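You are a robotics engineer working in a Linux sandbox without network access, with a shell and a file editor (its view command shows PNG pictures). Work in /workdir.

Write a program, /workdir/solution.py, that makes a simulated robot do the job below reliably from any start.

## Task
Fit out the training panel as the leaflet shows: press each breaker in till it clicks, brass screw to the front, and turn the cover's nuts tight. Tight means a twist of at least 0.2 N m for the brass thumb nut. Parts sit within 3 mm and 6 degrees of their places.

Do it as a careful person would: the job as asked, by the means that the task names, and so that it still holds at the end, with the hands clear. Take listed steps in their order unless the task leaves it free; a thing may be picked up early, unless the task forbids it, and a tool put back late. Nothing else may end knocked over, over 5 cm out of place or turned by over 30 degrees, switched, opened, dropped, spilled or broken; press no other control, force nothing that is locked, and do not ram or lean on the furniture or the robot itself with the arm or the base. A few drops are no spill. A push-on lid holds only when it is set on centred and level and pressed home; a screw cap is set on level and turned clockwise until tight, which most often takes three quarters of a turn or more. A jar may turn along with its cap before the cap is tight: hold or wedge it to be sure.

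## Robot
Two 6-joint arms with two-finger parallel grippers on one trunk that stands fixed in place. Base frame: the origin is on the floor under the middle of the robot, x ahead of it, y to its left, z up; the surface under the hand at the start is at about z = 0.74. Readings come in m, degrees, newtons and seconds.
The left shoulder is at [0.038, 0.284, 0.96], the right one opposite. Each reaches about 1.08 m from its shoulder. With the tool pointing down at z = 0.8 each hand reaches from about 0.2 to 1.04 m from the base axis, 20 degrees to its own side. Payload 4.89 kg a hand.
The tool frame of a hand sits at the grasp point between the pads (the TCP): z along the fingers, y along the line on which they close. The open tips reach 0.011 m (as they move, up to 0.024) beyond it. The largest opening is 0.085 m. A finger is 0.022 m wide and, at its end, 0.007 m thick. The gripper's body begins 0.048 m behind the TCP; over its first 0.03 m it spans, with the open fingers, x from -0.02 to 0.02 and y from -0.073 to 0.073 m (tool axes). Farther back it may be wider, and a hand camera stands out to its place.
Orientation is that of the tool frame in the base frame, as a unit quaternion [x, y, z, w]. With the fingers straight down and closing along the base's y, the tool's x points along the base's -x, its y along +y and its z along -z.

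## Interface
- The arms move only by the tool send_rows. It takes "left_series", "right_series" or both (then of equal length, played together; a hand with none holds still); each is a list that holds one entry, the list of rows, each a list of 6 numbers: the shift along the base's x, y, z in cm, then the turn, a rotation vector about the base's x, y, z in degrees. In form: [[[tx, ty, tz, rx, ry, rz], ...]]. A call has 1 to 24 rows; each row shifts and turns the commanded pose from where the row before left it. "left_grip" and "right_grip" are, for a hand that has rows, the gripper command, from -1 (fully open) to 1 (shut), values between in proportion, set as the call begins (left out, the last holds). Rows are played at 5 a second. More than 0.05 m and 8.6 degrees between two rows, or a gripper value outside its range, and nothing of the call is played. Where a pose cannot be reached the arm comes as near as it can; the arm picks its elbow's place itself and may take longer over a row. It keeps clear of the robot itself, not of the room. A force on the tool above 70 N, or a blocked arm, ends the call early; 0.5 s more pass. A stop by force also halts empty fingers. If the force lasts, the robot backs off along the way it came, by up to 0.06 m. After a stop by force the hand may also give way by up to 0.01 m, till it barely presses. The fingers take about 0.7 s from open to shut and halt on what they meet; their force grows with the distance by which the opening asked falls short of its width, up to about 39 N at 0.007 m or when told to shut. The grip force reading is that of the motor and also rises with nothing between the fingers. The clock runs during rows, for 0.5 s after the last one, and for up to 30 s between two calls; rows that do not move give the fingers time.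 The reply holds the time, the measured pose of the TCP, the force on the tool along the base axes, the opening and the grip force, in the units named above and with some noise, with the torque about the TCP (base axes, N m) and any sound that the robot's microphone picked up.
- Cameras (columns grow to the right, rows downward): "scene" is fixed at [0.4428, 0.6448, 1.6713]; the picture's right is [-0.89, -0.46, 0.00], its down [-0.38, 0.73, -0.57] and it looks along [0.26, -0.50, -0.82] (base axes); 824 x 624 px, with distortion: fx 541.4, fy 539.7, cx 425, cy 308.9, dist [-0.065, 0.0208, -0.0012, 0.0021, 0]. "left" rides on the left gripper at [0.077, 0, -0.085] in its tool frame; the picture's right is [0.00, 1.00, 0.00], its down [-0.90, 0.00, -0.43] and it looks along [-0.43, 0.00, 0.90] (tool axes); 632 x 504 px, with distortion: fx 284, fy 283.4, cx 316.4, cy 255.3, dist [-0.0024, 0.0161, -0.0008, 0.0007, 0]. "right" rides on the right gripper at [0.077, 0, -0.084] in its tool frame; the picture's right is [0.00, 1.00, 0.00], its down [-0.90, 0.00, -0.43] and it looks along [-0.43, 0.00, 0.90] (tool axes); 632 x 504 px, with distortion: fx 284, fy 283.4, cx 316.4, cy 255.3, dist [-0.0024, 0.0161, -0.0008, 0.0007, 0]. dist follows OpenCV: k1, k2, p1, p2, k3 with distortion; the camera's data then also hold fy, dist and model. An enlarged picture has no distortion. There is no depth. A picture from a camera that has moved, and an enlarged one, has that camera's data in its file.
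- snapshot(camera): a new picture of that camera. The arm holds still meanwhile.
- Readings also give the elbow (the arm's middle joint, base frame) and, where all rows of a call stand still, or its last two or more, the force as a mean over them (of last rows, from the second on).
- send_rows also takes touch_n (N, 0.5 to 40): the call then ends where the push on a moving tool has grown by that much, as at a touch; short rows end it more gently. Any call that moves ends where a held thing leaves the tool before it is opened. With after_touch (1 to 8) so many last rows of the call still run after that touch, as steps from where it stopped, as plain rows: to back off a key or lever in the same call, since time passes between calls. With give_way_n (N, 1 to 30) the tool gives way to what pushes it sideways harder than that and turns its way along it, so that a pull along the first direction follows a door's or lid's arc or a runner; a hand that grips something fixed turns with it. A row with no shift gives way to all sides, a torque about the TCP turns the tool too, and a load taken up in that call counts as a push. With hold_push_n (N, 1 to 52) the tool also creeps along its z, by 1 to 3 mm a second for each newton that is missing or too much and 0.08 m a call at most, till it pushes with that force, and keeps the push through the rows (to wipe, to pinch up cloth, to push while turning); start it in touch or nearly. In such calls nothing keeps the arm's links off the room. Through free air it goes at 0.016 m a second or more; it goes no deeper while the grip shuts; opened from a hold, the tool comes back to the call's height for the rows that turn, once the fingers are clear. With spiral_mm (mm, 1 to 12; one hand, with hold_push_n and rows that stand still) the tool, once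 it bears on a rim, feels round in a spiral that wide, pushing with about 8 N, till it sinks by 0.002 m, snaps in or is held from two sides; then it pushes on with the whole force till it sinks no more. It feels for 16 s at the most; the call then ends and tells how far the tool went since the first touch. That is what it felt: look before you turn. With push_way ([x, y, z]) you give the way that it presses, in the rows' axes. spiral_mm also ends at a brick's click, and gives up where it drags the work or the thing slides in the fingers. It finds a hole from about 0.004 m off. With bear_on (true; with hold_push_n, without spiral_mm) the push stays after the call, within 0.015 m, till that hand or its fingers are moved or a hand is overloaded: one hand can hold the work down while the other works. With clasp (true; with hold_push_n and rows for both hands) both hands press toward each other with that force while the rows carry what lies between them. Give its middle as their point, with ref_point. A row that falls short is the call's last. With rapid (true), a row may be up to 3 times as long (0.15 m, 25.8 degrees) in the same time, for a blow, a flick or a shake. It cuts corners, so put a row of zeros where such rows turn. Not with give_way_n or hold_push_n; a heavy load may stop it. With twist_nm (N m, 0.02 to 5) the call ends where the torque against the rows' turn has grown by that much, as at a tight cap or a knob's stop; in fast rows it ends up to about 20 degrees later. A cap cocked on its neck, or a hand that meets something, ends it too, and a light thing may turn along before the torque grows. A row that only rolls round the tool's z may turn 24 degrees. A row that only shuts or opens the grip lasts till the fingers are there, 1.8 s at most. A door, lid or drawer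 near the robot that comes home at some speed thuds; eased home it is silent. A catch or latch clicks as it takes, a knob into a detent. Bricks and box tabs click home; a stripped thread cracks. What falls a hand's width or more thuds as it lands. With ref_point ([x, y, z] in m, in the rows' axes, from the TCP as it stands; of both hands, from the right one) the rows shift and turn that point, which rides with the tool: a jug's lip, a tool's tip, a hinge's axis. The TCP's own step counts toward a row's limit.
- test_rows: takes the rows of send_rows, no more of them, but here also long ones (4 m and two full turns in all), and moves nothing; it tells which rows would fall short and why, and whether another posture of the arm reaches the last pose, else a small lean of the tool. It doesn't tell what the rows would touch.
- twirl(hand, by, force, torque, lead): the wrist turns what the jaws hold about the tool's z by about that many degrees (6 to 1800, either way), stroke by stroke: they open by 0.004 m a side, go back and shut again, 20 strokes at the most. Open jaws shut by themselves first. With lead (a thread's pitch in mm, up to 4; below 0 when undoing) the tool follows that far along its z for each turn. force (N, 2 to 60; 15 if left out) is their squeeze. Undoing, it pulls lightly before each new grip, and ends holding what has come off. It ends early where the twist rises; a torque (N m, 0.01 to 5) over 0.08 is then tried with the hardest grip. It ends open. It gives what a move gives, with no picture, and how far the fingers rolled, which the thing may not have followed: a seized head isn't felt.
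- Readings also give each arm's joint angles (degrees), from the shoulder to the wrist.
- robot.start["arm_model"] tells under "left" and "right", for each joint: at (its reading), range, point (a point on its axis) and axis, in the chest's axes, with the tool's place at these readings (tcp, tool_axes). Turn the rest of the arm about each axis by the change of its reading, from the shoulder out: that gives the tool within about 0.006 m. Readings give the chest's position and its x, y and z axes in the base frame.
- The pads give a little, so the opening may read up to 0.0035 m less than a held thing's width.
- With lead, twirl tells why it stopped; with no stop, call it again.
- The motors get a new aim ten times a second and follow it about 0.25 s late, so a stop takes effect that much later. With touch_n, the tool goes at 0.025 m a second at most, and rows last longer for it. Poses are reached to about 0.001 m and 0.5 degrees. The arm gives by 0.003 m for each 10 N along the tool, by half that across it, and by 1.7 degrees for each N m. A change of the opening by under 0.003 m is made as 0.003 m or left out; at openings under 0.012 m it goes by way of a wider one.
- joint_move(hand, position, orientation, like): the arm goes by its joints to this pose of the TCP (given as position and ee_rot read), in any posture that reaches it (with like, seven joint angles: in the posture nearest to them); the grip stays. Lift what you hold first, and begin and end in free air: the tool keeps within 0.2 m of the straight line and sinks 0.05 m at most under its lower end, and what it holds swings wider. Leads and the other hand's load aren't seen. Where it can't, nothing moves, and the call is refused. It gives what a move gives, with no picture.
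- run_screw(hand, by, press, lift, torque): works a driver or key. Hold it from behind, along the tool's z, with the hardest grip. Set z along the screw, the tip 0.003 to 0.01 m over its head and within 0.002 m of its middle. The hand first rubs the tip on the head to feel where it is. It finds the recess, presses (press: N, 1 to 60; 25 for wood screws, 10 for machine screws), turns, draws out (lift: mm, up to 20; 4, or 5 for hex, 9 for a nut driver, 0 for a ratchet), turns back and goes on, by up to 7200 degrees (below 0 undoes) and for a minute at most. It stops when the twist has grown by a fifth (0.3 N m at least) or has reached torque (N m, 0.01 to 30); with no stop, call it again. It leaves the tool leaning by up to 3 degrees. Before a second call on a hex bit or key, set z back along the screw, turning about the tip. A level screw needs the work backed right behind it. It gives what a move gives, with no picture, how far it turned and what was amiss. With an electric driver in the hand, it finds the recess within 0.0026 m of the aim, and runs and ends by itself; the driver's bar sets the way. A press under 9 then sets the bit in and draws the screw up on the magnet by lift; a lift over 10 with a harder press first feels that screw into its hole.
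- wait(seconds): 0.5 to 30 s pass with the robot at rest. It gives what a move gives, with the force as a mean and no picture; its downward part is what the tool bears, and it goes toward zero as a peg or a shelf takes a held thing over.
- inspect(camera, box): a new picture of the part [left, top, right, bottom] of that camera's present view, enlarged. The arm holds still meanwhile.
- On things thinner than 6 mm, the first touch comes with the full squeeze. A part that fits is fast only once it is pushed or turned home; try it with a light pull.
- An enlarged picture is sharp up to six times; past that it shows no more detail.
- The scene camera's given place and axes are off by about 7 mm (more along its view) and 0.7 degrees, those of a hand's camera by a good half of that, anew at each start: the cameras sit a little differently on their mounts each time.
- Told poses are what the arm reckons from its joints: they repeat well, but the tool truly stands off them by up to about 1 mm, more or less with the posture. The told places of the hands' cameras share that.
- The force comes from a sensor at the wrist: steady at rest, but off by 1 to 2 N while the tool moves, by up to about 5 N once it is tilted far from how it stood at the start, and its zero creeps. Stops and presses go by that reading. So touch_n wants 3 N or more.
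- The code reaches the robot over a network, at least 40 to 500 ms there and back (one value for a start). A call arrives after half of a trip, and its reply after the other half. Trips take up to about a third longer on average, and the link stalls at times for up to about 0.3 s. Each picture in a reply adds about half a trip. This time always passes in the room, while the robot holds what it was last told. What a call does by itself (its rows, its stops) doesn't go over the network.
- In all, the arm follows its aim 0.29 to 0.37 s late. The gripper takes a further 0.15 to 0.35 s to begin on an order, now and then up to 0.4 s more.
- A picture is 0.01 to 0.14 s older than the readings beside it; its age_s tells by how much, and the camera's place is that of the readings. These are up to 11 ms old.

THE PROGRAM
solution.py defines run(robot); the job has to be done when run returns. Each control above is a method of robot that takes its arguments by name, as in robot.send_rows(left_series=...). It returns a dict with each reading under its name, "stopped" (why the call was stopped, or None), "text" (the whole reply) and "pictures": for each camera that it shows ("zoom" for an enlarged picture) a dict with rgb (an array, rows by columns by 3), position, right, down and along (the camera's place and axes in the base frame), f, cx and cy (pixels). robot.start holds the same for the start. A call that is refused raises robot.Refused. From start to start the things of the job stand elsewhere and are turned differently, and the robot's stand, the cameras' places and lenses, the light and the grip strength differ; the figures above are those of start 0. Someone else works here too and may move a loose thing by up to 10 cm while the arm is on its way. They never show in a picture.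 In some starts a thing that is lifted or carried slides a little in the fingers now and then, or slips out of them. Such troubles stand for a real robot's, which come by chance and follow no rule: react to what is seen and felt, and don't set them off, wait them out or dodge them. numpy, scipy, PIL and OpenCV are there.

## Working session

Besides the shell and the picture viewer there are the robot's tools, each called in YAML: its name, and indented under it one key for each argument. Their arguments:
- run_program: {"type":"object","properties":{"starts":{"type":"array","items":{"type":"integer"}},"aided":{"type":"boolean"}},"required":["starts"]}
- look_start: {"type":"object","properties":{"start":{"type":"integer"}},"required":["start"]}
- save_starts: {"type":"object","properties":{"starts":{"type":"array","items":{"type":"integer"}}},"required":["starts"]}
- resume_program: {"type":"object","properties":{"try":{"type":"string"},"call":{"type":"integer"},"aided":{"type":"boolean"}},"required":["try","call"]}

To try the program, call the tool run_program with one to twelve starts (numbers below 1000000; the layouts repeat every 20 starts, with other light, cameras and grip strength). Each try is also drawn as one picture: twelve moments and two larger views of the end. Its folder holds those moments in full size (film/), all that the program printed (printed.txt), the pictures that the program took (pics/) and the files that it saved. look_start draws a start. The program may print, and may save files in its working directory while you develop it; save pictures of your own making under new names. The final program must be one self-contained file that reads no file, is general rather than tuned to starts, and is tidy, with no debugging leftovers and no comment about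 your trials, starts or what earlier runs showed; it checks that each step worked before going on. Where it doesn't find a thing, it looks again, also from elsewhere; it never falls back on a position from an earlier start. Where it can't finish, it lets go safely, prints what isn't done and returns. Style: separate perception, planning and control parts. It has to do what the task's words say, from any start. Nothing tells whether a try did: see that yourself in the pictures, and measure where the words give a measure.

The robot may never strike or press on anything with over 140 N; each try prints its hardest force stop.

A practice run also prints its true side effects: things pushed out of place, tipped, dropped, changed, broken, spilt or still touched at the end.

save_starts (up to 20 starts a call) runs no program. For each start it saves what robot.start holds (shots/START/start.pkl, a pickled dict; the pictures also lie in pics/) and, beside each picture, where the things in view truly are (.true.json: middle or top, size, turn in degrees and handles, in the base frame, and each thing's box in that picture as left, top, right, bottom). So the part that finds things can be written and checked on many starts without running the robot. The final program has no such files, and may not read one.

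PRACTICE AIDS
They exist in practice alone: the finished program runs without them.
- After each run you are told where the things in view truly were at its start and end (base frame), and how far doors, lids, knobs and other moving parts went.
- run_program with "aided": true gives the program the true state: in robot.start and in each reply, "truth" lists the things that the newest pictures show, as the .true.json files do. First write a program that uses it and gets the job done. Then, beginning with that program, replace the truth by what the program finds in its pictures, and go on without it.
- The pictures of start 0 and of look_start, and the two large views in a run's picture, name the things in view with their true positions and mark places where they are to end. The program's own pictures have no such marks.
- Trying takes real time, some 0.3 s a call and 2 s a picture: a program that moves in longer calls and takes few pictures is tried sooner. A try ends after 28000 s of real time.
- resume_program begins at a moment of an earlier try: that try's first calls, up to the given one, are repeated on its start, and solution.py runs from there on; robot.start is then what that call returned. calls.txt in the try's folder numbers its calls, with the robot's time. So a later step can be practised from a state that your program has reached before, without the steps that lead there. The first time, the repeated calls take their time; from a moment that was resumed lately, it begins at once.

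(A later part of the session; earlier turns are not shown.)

run_program:
  starts: [60,61,62,63,64,65,66,67]

```text
start 60: the program ran to its end; ended at 1340 s after 431 calls; force stops 0; side effects: none; picture: runs/022_start60/film.png
truly, at the start (base frame, m): training panel middle [0.78, 0.126, 0.776], turned 38.0 degrees; neutral bar middle [0.75, 0.382, 0.762], turned 0.0 degrees; ground bar middle [0.75, 0.338, 0.762], turned 0.0 degrees; panel cover middle [0.825, 0.494, 0.774], turned 0.0 degrees; main breaker middle [0.848, -0.149, 0.783], turned -89.0 degrees; twenty amp breaker middle [0.729, -0.188, 0.783], turned -89.0 degrees; fifteen amp breaker middle [0.851, -0.283, 0.783], turned -89.0 degrees; ground fault breaker middle [0.834, -0.355, 0.761], turned -134.0 degrees; fifteen amp breaker middle [0.85, -0.227, 0.783], turned -89.0 degrees; twenty amp breaker middle [0.731, -0.292, 0.783], turned -89.0 degrees; twenty amp breaker middle [0.749, -0.135, 0.761], turned -81.0 degrees; ground fault breaker middle [0.73, -0.24, 0.783], turned -89.0 degrees; fifteen amp breaker middle [0.733, -0.344, 0.783], turned -89.0 degrees; brass thumb nut middle [0.864, 0.345, 0.759], turned 11.0 degrees; brass thumb nut middle [0.93, 0.36, 0.759], turned -90.0 degrees; breaker board middle [0.792, -0.238, 0.744], turned -89.0 degrees
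truly, at the end (base frame, m): training panel middle [0.78, 0.126, 0.776], turned 38.0 degrees; neutral bar middle [0.677, 0.124, 0.761], turned 38.0 degrees; ground bar middle [0.882, 0.128, 0.761], turned 38.0 degrees; panel cover middle [0.78, 0.126, 0.812], turned 38.0 degrees; main breaker middle [0.681, 0.048, 0.784], turned 38.0 degrees; twenty amp breaker middle [0.824, 0.16, 0.784], turned 38.0 degrees; fifteen amp breaker middle [0.802, 0.143, 0.784], turned 38.0 degrees; ground fault breaker middle [0.868, 0.195, 0.784], turned 38.0 degrees; fifteen amp breaker middle [0.89, 0.212, 0.784], turned 38.0 degrees; twenty amp breaker middle [0.714, 0.074, 0.784], turned 38.0 degrees; twenty amp breaker middle [0.846, 0.178, 0.784], turned 38.0 degrees; ground fault breaker middle [0.758, 0.108, 0.784], turned 38.0 degrees; fifteen amp breaker middle [0.736, 0.091, 0.784], turned 38.0 degrees; brass thumb nut middle [0.741, 0.174, 0.809], turned -74.0 degrees; brass thumb nut middle [0.818, 0.077, 0.809], turned -154.0 degrees
Looking again: the fingers did not close on the thumb nut.
The panel is fitted out.

start 61: the program ran to its end; ended at 1391 s after 419 calls; force stops 0; side effects: none; picture: runs/022_start61/film.png
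truly, at the start (base frame, m): training panel middle [0.684, 0.116, 0.776], turned -83.0 degrees; neutral bar middle [0.65, 0.382, 0.762], turned 0.0 degrees; ground bar middle [0.65, 0.338, 0.762], turned 0.0 degrees; panel cover middle [0.725, 0.494, 0.774], turned 0.0 degrees; main breaker middle [0.753, -0.118, 0.783], turned -90.0 degrees; twenty amp breaker middle [0.633, -0.154, 0.783], turned -90.0 degrees; fifteen amp breaker middle [0.743, -0.258, 0.761], turned -97.0 degrees; ground fault breaker middle [0.753, -0.308, 0.783], turned -90.0 degrees; fifteen amp breaker middle [0.753, -0.196, 0.783], turned -90.0 degrees; twenty amp breaker middle [0.633, -0.258, 0.783], turned -90.0 degrees; twenty amp breaker middle [0.633, -0.102, 0.783], turned -90.0 degrees; ground fault breaker middle [0.633, -0.206, 0.783], turned -90.0 degrees; fifteen amp breaker middle [0.642, -0.317, 0.761], turned -93.0 degrees; brass thumb nut middle [0.76, 0.36, 0.759], turned -90.0 degrees; brass thumb nut middle [0.841, 0.365, 0.759], turned 115.0 degrees; breaker board middle [0.695, -0.206, 0.744], turned -90.0 degrees
truly, at the end (base frame, m): training panel middle [0.684, 0.116, 0.776], turned -83.0 degrees; neutral bar middle [0.736, 0.205, 0.761], turned -83.0 degrees; ground bar middle [0.633, 0.027, 0.761], turned -83.0 degrees; panel cover middle [0.684, 0.116, 0.812], turned -83.0 degrees; main breaker middle [0.669, 0.241, 0.784], turned -83.0 degrees; twenty amp breaker middle [0.674, 0.2, 0.784], turned -83.0 degrees; fifteen amp breaker middle [0.702, -0.023, 0.784], turned -83.0 degrees; ground fault breaker middle [0.698, 0.005, 0.784], turned -83.0 degrees; fifteen amp breaker middle [0.677, 0.172, 0.784], turned -82.0 degrees; twenty amp breaker middle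 [0.695, 0.033, 0.784], turned -83.0 degrees; twenty amp breaker middle [0.691, 0.061, 0.784], turned -83.0 degrees; ground fault breaker middle [0.681, 0.144, 0.784], turned -83.0 degrees; fifteen amp breaker middle [0.688, 0.088, 0.784], turned -82.0 degrees; brass thumb nut middle [0.623, 0.108, 0.809], turned -103.0 degrees; brass thumb nut middle [0.746, 0.124, 0.809], turned 89.0 degrees; cover board middle [0.725, 0.446, 0.749], turned -90.0 degrees
Looking again: the blue breaker slipped from the grip.
Looking again: the blue breaker slipped from the grip.
The panel is fitted out.

start 62: the program ran to its end; ended at 1082 s after 337 calls; force stops 0; side effects: none; picture: runs/022_start62/film.png
truly, at the start (base frame, m): training panel middle [0.618, 0.06, 0.776], turned -91.0 degrees; neutral bar middle [0.6, 0.332, 0.762], turned 0.0 degrees; ground bar middle [0.6, 0.288, 0.762], turned 0.0 degrees; panel cover middle [0.675, 0.444, 0.774], turned 0.0 degrees; main breaker middle [0.707, -0.19, 0.783], turned -90.0 degrees; twenty amp breaker middle [0.587, -0.227, 0.783], turned -90.0 degrees; fifteen amp breaker middle [0.708, -0.324, 0.783], turned -90.0 degrees; ground fault breaker middle [0.708, -0.38, 0.783], turned -90.0 degrees; fifteen amp breaker middle [0.707, -0.268, 0.783], turned -90.0 degrees; twenty amp breaker middle [0.588, -0.331, 0.783], turned -90.0 degrees; twenty amp breaker middle [0.587, -0.175, 0.783], turned -90.0 degrees; ground fault breaker middle [0.588, -0.279, 0.783], turned -90.0 degrees; fifteen amp breaker middle [0.605, -0.389, 0.761], turned 179.0 degrees; brass thumb nut middle [0.693, 0.295, 0.759], turned 123.0 degrees; brass thumb nut middle [0.78, 0.31, 0.759], turned -90.0 degrees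; breaker board middle [0.65, -0.278, 0.744], turned -90.0 degrees
truly, at the end (base frame, m): training panel middle [0.618, 0.06, 0.776], turned -91.0 degrees; neutral bar middle [0.681, 0.141, 0.761], turned -91.0 degrees; ground bar middle [0.554, -0.021, 0.761], turned -91.0 degrees; panel cover middle [0.618, 0.061, 0.812], turned -91.0 degrees; main breaker middle [0.62, 0.186, 0.784], turned -91.0 degrees; twenty amp breaker middle [0.619, 0.144, 0.784], turned -91.0 degrees; fifteen amp breaker middle [0.617, 0.032, 0.784], turned -91.0 degrees; ground fault breaker middle [0.616, -0.052, 0.784], turned -91.0 degrees; fifteen amp breaker middle [0.619, 0.116, 0.784], turned -91.0 degrees; twenty amp breaker middle [0.616, -0.024, 0.784], turned -91.0 degrees; twenty amp breaker middle [0.617, 0.004, 0.784], turned -91.0 degrees; ground fault breaker middle [0.618, 0.088, 0.784], turned -91.0 degrees; fifteen amp breaker middle [0.615, -0.08, 0.784], turned -91.0 degrees; brass thumb nut middle [0.68, 0.059, 0.809], turned 103.0 degrees; brass thumb nut middle [0.556, 0.061, 0.809], turned -111.0 degrees; cover board middle [0.675, 0.396, 0.749], turned -90.0 degrees
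The panel is fitted out.

start 63: the program ran to its end; ended at 1146 s after 352 calls; force stops 0; side effects: none; picture: runs/022_start63/film.png
truly, at the start (base frame, m): training panel middle [0.625, 0.07, 0.776], turned -90.0 degrees; neutral bar middle [0.598, 0.329, 0.762], turned 2.0 degrees; ground bar middle [0.56, 0.265, 0.762], turned 7.0 degrees; panel cover middle [0.668, 0.444, 0.774], turned 2.0 degrees; main breaker middle [0.691, -0.199, 0.775], turned 152.0 degrees; twenty amp breaker middle [0.57, -0.262, 0.783], turned -79.0 degrees; fifteen amp breaker middle [0.706, -0.336, 0.783], turned -79.0 degrees; ground fault breaker middle [0.707, -0.397, 0.761], turned 152.0 degrees; fifteen amp breaker middle [0.696, -0.281, 0.783], turned -79.0 degrees; twenty amp breaker middle [0.589, -0.364, 0.783], turned -79.0 degrees; twenty amp breaker middle [0.56, -0.211, 0.783], turned -79.0 degrees; ground fault breaker middle [0.58, -0.313, 0.783], turned -79.0 degrees; fifteen amp breaker middle [0.599, -0.416, 0.783], turned -79.0 degrees; brass thumb nut middle [0.708, 0.311, 0.759], turned -88.0 degrees; brass thumb nut middle [0.767, 0.309, 0.759], turned -28.0 degrees; breaker board middle [0.64, -0.302, 0.744], turned -79.0 degrees
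truly, at the end (base frame, m): training panel middle [0.625, 0.07, 0.776], turned -90.0 degrees; neutral bar middle [0.687, 0.152, 0.761], turned -90.0 degrees; ground bar middle [0.563, -0.012, 0.761], turned -90.0 degrees; panel cover middle [0.626, 0.069, 0.812], turned -90.0 degrees; main breaker middle [0.625, 0.196, 0.784], turned -90.0 degrees; twenty amp breaker middle [0.625, 0.014, 0.784], turned -90.0 degrees; fifteen amp breaker middle [0.625, 0.042, 0.784], turned -90.0 degrees; ground fault breaker middle [0.625, -0.042, 0.784], turned -90.0 degrees; fifteen amp breaker middle [0.625, 0.126, 0.784], turned -90.0 degrees; twenty amp breaker middle [0.625, -0.014, 0.784], turned -90.0 degrees; twenty amp breaker middle [0.625, 0.154, 0.784], turned -90.0 degrees; ground fault breaker middle [0.625, 0.098, 0.784], turned -90.0 degrees; fifteen amp breaker middle [0.625, -0.07, 0.784], turned -90.0 degrees; brass thumb nut middle [0.687, 0.07, 0.809], turned -116.0 degrees; brass thumb nut middle [0.563, 0.07, 0.809], turned -56.0 degrees; cover board middle [0.67, 0.396, 0.749], turned -88.0 degrees
The panel is fitted out.

start 64: the program ran to its end; ended at 1079 s after 346 calls; force stops 0; side effects: none; picture: runs/022_start64/film.png
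truly, at the start (base frame, m): training panel middle [0.67, -0.008, 0.776], turned -8.0 degrees; neutral bar middle [0.534, 0.234, 0.753], turned -65.0 degrees; ground bar middle [0.651, 0.201, 0.758], turned 161.0 degrees; panel cover middle [0.725, 0.394, 0.774], turned 0.0 degrees; main breaker middle [0.752, -0.25, 0.783], turned -93.0 degrees; twenty amp breaker middle [0.63, -0.279, 0.783], turned -93.0 degrees; fifteen amp breaker middle [0.744, -0.384, 0.783], turned -93.0 degrees; ground fault breaker middle [0.741, -0.44, 0.783], turned -93.0 degrees; fifteen amp breaker middle [0.747, -0.328, 0.783], turned -93.0 degrees; twenty amp breaker middle [0.624, -0.383, 0.783], turned -93.0 degrees; twenty amp breaker middle [0.633, -0.227, 0.783], turned -93.0 degrees; ground fault breaker middle [0.627, -0.331, 0.783], turned -93.0 degrees; fifteen amp breaker middle [0.621, -0.435, 0.783], turned -93.0 degrees; brass thumb nut middle [0.76, 0.26, 0.759], turned -90.0 degrees; brass thumb nut middle [0.83, 0.26, 0.759], turned -90.0 degrees; breaker board middle [0.689, -0.334, 0.744], turned -93.0 degrees
truly, at the end (base frame, m): training panel middle [0.67, -0.008, 0.776], turned -8.0 degrees; neutral bar middle [0.597, 0.064, 0.761], turned -8.0 degrees; ground bar middle [0.742, -0.081, 0.761], turned 172.0 degrees; panel cover middle [0.67, -0.008, 0.812], turned -8.0 degrees; main breaker middle [0.545, 0.009, 0.784], turned -8.0 degrees; twenty amp breaker middle [0.753, -0.02, 0.784], turned -8.0 degrees; fifteen amp breaker middle [0.697, -0.012, 0.784], turned -8.0 degrees; ground fault breaker middle [0.642, -0.004, 0.784], turned -8.0 degrees; fifteen amp breaker middle [0.808, -0.028, 0.784], turned -8.0 degrees; twenty amp breaker middle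 [0.586, 0.003, 0.784], turned -8.0 degrees; twenty amp breaker middle [0.725, -0.016, 0.784], turned -8.0 degrees; ground fault breaker middle [0.78, -0.024, 0.784], turned -8.0 degrees; fifteen amp breaker middle [0.614, -0.001, 0.784], turned -8.0 degrees; brass thumb nut middle [0.661, -0.07, 0.809], turned -105.0 degrees; brass thumb nut middle [0.678, 0.053, 0.809], turned -139.0 degrees
Looking again: the fingers did not close on the thumb nut.
The panel is fitted out.

start 65: the program ran to its end; ended at 1223 s after 346 calls; force stops 0; side effects: none; picture: runs/022_start65/film.png
truly, at the start (base frame, m): training panel middle [0.563, -0.03, 0.776], turned 161.0 degrees; neutral bar middle [0.545, 0.278, 0.762], turned 1.0 degrees; ground bar middle [0.423, 0.204, 0.753], turned -7.0 degrees; panel cover middle [0.618, 0.391, 0.774], turned 1.0 degrees; main breaker middle [0.661, -0.233, 0.783], turned -91.0 degrees; twenty amp breaker middle [0.541, -0.268, 0.783], turned -91.0 degrees; fifteen amp breaker middle [0.659, -0.367, 0.783], turned -91.0 degrees; ground fault breaker middle [0.659, -0.423, 0.783], turned -91.0 degrees; fifteen amp breaker middle [0.66, -0.311, 0.783], turned -91.0 degrees; twenty amp breaker middle [0.539, -0.372, 0.783], turned -91.0 degrees; twenty amp breaker middle [0.541, -0.216, 0.783], turned -91.0 degrees; ground fault breaker middle [0.54, -0.32, 0.783], turned -91.0 degrees; fifteen amp breaker middle [0.518, -0.438, 0.761], turned -105.0 degrees; brass thumb nut middle [0.655, 0.258, 0.759], turned -89.0 degrees; brass thumb nut middle [0.725, 0.258, 0.759], turned -89.0 degrees; breaker board middle [0.602, -0.32, 0.744], turned -91.0 degrees
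truly, at the end (base frame, m): training panel middle [0.563, -0.03, 0.776], turned 161.0 degrees; neutral bar middle [0.621, -0.115, 0.761], turned -19.0 degrees; ground bar middle [0.506, 0.055, 0.761], turned -19.0 degrees; panel cover middle [0.564, -0.03, 0.812], turned -19.0 degrees; main breaker middle [0.682, -0.07, 0.784], turned 162.0 degrees; twenty amp breaker middle [0.51, -0.012, 0.784], turned 161.0 degrees; fifteen amp breaker middle [0.537, -0.021, 0.784], turned 161.0 degrees; ground fault breaker middle [0.457, 0.006, 0.784], turned 161.0 degrees; fifteen amp breaker middle [0.616, -0.048, 0.784], turned 161.0 degrees; twenty amp breaker middle [0.484, -0.003, 0.784], turned 161.0 degrees; twenty amp breaker middle [0.643, -0.057, 0.784], turned 161.0 degrees; ground fault breaker middle [0.59, -0.039, 0.784], turned 162.0 degrees; fifteen amp breaker middle [0.431, 0.015, 0.784], turned 161.0 degrees; brass thumb nut middle [0.583, 0.029, 0.809], turned -114.0 degrees; brass thumb nut middle [0.543, -0.088, 0.809], turned -136.0 degrees; cover board middle [0.619, 0.343, 0.749], turned -89.0 degrees
The panel is fitted out.

start 66: the program ran to its end; ended at 1227 s after 381 calls; force stops 0; side effects: none; picture: runs/022_start66/film.png
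truly, at the start (base frame, m): training panel middle [0.736, 0.071, 0.776], turned 73.0 degrees; neutral bar middle [0.667, 0.326, 0.762], turned 5.0 degrees; ground bar middle [0.7, 0.288, 0.762], turned 0.0 degrees; panel cover middle [0.775, 0.444, 0.774], turned 0.0 degrees; main breaker middle [0.78, -0.202, 0.783], turned -77.0 degrees; twenty amp breaker middle [0.671, -0.264, 0.783], turned -77.0 degrees; fifteen amp breaker middle [0.81, -0.333, 0.783], turned -77.0 degrees; ground fault breaker middle [0.825, -0.407, 0.761], turned -114.0 degrees; fifteen amp breaker middle [0.798, -0.278, 0.783], turned -77.0 degrees; twenty amp breaker middle [0.695, -0.365, 0.783], turned -77.0 degrees; twenty amp breaker middle [0.66, -0.213, 0.783], turned -77.0 degrees; ground fault breaker middle [0.683, -0.315, 0.783], turned -77.0 degrees; fifteen amp breaker middle [0.725, -0.418, 0.761], turned -162.0 degrees; brass thumb nut middle [0.81, 0.31, 0.759], turned -90.0 degrees; brass thumb nut middle [0.896, 0.325, 0.759], turned -32.0 degrees; breaker board middle [0.743, -0.301, 0.744], turned -77.0 degrees
truly, at the end (base frame, m): training panel middle [0.736, 0.071, 0.776], turned 73.0 degrees; neutral bar middle [0.653, 0.011, 0.761], turned -107.0 degrees; ground bar middle [0.819, 0.131, 0.761], turned 73.0 degrees; panel cover middle [0.737, 0.072, 0.812], turned -107.0 degrees; main breaker middle [0.699, -0.049, 0.784], turned 73.0 degrees; twenty amp breaker middle [0.76, 0.152, 0.784], turned 73.0 degrees; fifteen amp breaker middle [0.72, 0.018, 0.784], turned 73.0 degrees; ground fault breaker middle [0.769, 0.178, 0.784], turned 73.0 degrees; fifteen amp breaker middle [0.744, 0.098, 0.784], turned 73.0 degrees; twenty amp breaker middle [0.711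, -0.009, 0.784], turned 73.0 degrees; twenty amp breaker middle [0.752, 0.125, 0.784], turned 73.0 degrees; ground fault breaker middle [0.728, 0.045, 0.784], turned 73.0 degrees; fifteen amp breaker middle [0.777, 0.205, 0.784], turned 73.0 degrees; brass thumb nut middle [0.795, 0.053, 0.809], turned -130.0 degrees; brass thumb nut middle [0.677, 0.089, 0.809], turned -67.0 degrees
The panel is fitted out.

start 67: the program ran to its end; ended at 1237 s after 388 calls; force stops 0; side effects: none; picture: runs/022_start67/film.png
truly, at the start (base frame, m): training panel middle [0.641, -0.018, 0.776], turned 3.0 degrees; neutral bar middle [0.644, 0.222, 0.762], turned 6.0 degrees; ground bar middle [0.618, 0.158, 0.762], turned 4.0 degrees; panel cover middle [0.707, 0.341, 0.774], turned 6.0 degrees; main breaker middle [0.76, -0.272, 0.783], turned -96.0 degrees; twenty amp breaker middle [0.637, -0.295, 0.783], turned -96.0 degrees; fifteen amp breaker middle [0.745, -0.405, 0.783], turned -96.0 degrees; ground fault breaker middle [0.739, -0.461, 0.783], turned -96.0 degrees; fifteen amp breaker middle [0.752, -0.35, 0.783], turned -96.0 degrees; twenty amp breaker middle [0.625, -0.398, 0.783], turned -96.0 degrees; twenty amp breaker middle [0.643, -0.243, 0.783], turned -96.0 degrees; ground fault breaker middle [0.631, -0.346, 0.783], turned -96.0 degrees; fifteen amp breaker middle [0.619, -0.45, 0.783], turned -96.0 degrees; brass thumb nut middle [0.756, 0.211, 0.759], turned -84.0 degrees; brass thumb nut middle [0.825, 0.218, 0.759], turned -84.0 degrees; breaker board middle [0.693, -0.353, 0.744], turned -96.0 degrees
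truly, at the end (base frame, m): training panel middle [0.641, -0.018, 0.776], turned 3.0 degrees; neutral bar middle [0.556, 0.039, 0.761], turned 3.0 degrees; ground bar middle [0.727, -0.075, 0.761], turned 4.0 degrees; panel cover middle [0.641, -0.018, 0.812], turned 3.0 degrees; main breaker middle [0.515, -0.025, 0.784], turned 3.0 degrees; twenty amp breaker middle [0.697, -0.014, 0.784], turned 3.0 degrees; fifteen amp breaker middle [0.669, -0.016, 0.784], turned 3.0 degrees; ground fault breaker middle [0.613, -0.019, 0.784], turned 3.0 degrees; fifteen amp breaker middle [0.781, -0.009, 0.784], turned 3.0 degrees; twenty amp breaker middle [0.557, -0.023, 0.784], turned 3.0 degrees; twenty amp breaker middle [0.725, -0.013, 0.784], turned 3.0 degrees; ground fault breaker middle [0.753, -0.011, 0.784], turned 4.0 degrees; fifteen amp breaker middle [0.585, -0.021, 0.784], turned 3.0 degrees; brass thumb nut middle [0.637, 0.044, 0.809], turned -122.0 degrees; brass thumb nut middle [0.645, -0.08, 0.809], turned -109.0 degrees; folded blue t-shirt middle [0.504, 0.756, 0.769], turned -89.0 degrees
Looking again: the yellow breaker slipped from the grip.
Looking again: the fingers did not close on the thumb nut.
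The panel is fitted out.
```

```bash
cd /workdir; ls runs/022_start64 runs/022_start64/pics | head -20; ls runs/022_start64/pics | wc -l; for s in 60 64 67; do echo $s; awk '{printf "%s%s ", substr($4,1,1), ($4=="twirl"?"["$1"]":"")}' runs/022_start$s/calls.txt | tr -d ' ' | tail -c 130; echo; done
```

```text
runs/022_start64:
calls.txt
film
film.png
pics
printed.txt
solution.py

runs/022_start64/pics:
000_left.json
000_left.png
000_right.json
000_right.png
000_scene.json
000_scene.png
003_zoom.json
003_zoom.png
006_zoom.json
006_zoom.png
008_zoom.json
188
60
sssssisisssssssississssisissssssississt[370]t[371]t[372]ssisissssssssisisisissisisisisisisisisisssssssississt[425]t[426]t[427]ssis
64
isssssississssssisisssssisisssssssssisisisissisisisisisisisisissssssississt[321]t[322]t[323]ssisissssssissist[340]t[341]t[342]ssis
67
sssississsssssississsssisisssssssissist[327]t[328]t[329]ssisissssssssisisisissisisisisisisisisisssssssississt[382]t[383]t[384]ssis
```

```bash
cd /workdir && python3 - <<'EOF'
import cv2,glob,numpy as np,re
rows=[]
for s,first in ((60,370),(64,321),(67,327)):
    L=[l.split() for l in open(f'runs/022_start{s}/calls.txt')]
    seq=''.join(l[3][0] for l in L)
    k=seq.rindex('issssssss')   # the failed pick
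    ns=[i+1 for i in range(k,len(seq)) if seq[i]=='i']
    pick=[ns[0]]+ns[9:10]+ns[13:14]
    print(s,pick)
    ims=[]
    for n in pick:
        im=cv2.imread(f'runs/022_start{s}/pics/{n:03d}_zoom.png')[::-1,::-1].copy(); im=cv2.resize(im,(474,378)); cv2.putText(im,f'{s}:{n}',(5,20),0,0.7,(0,0,255),2); ims.append(im)
    rows.append(np.hstack(ims))
cv2.imwrite('w/o.png',np.vstack(rows))
EOF
```

```text
60 [377, 403, 411][ WARN:0@0.014] global loadsave.cpp:275 findDecoder imread_('runs/022_start60/pics/377_zoom.png'): can't open/read file: check file path/integrity
Traceback (most recent call last):
  File "<stdin>", line 12, in <module>
TypeError: 'NoneType' object is not subscriptable
```

View /workdir/w/o.png

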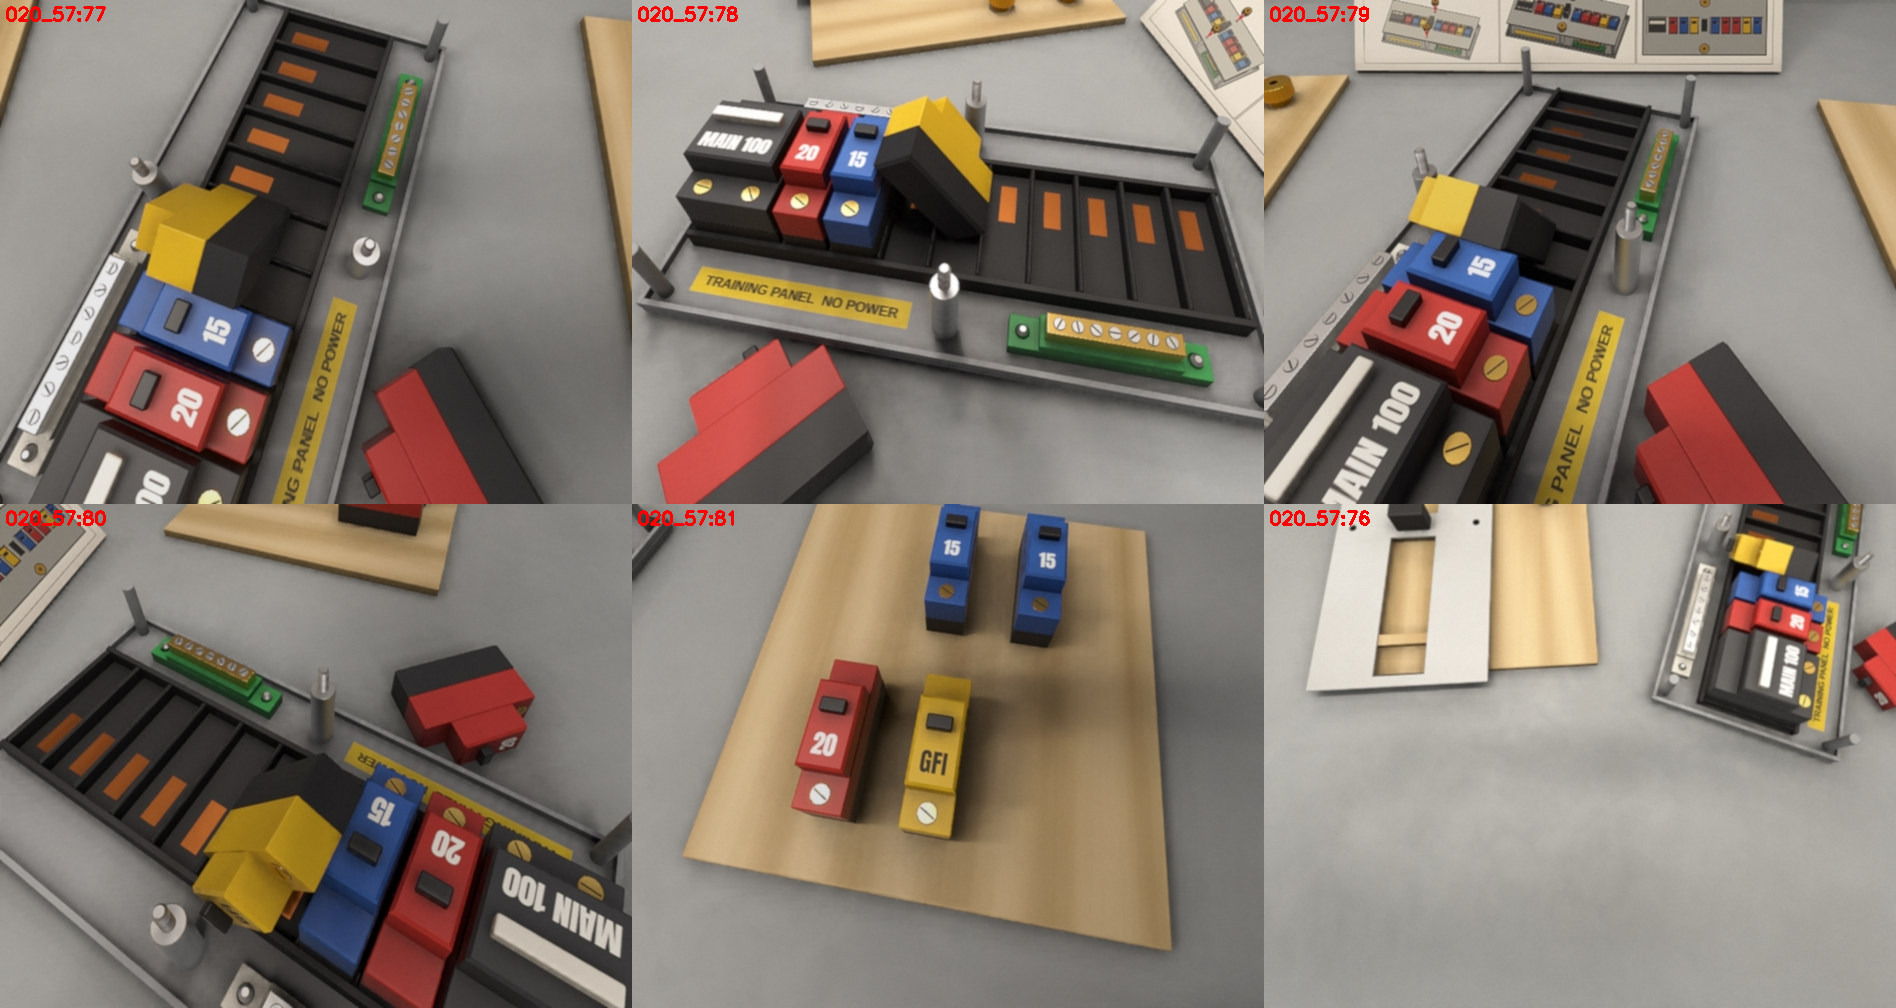

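```bash
cd /workdir && python3 - <<'EOF'
import cv2,glob,numpy as np,re
rows=[]
for s in (60,64,67):
    L=[l.split() for l in open(f'runs/022_start{s}/calls.txt')]
    seq=''.join(l[3][0] for l in L); F=sorted(glob.glob(f'runs/022_start{s}/pics/*_zoom.png')); print(len(F),seq.count('i'))
    k=seq.rindex('isssssssss') if s==64 else [m.start() for m in re.finditer('issssssss',seq)][-1]
    n0=seq[:k].count('i'); print(k,seq[k-5:])
    ims=[]
    for n in (n0,n0+9,n0+13):
        im=cv2.imread(F[n])[::-1,::-1].copy(); im=cv2.resize(im,(474,378)); cv2.putText(im,f'{s}:{n}',(5,20),0,0.7,(0,0,255),2); ims.append(im)
    rows.append(np.hstack(ims))
cv2.imwrite('w/o.png',np.vstack(rows))
EOF
```

```text
103 103
376 tssisissssssssisisisissisisisisisisisisisssssssississtttssis
91 91
272 sssisisssssssssisisisissisisisisisisisisissssssississtttssisissssssissistttssis
104 104
333 tssisissssssssisisisissisisisisisisisisisssssssississtttssis
```

View /workdir/w/o.png

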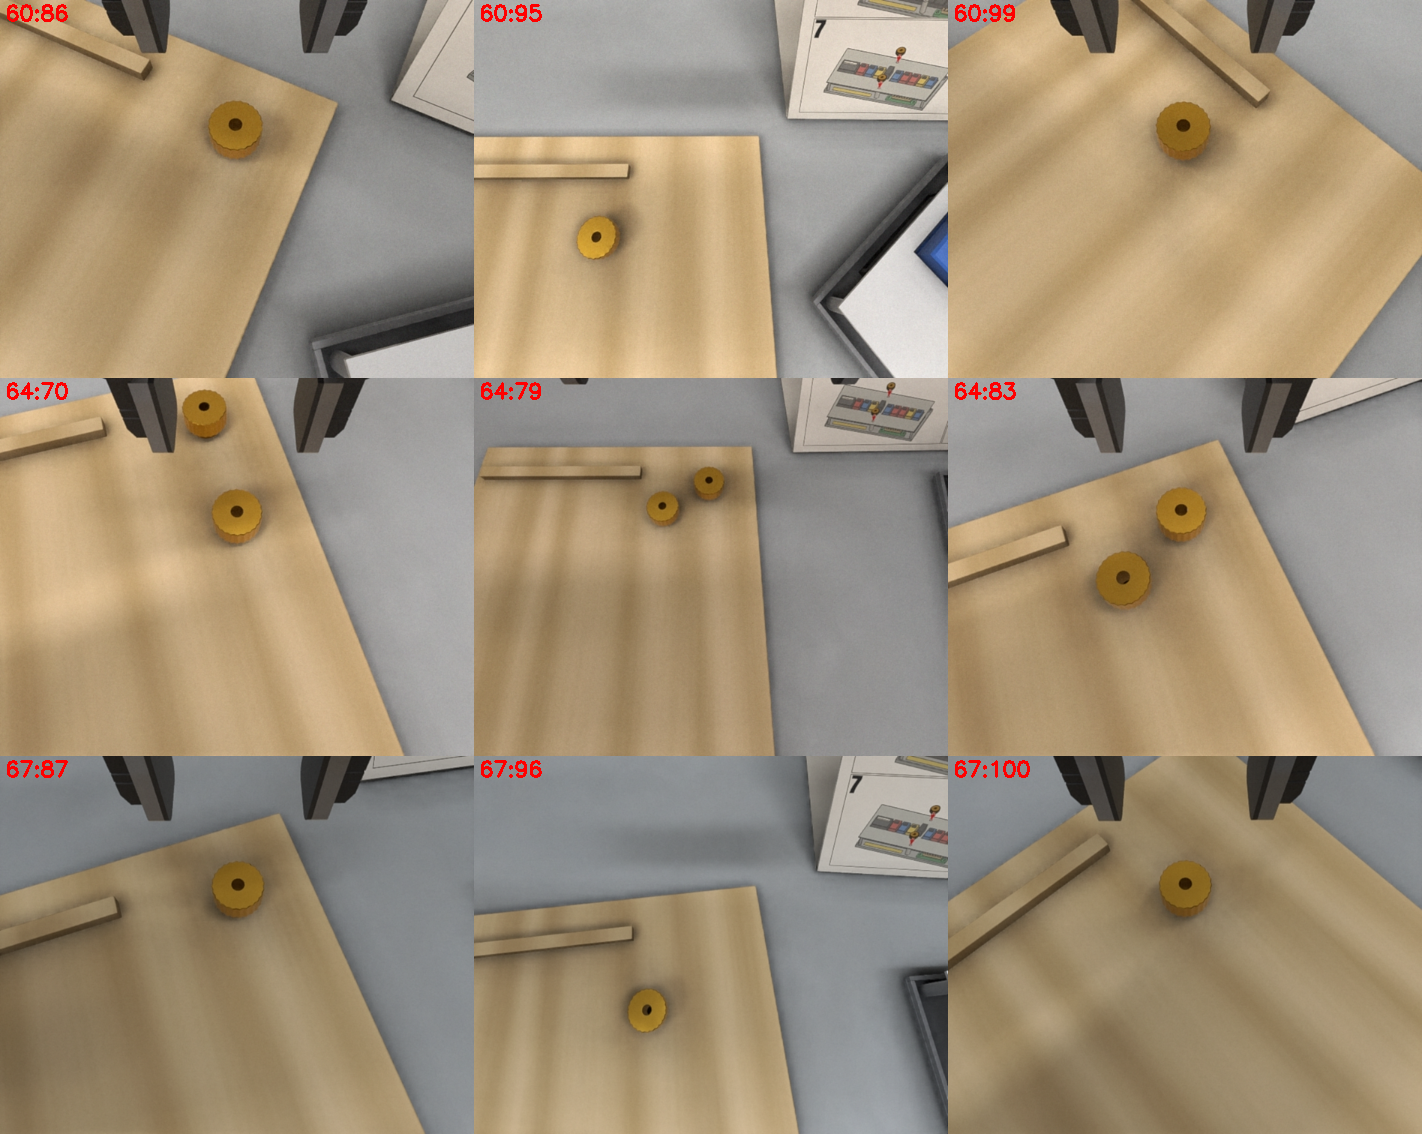

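```bash
cd /workdir; md5sum solution.py runs/022_start60/solution.py
```

```text
b516d0ea6f9f2c0461c7f12c2660e6ce  solution.py
b516d0ea6f9f2c0461c7f12c2660e6ce  runs/022_start60/solution.py
```

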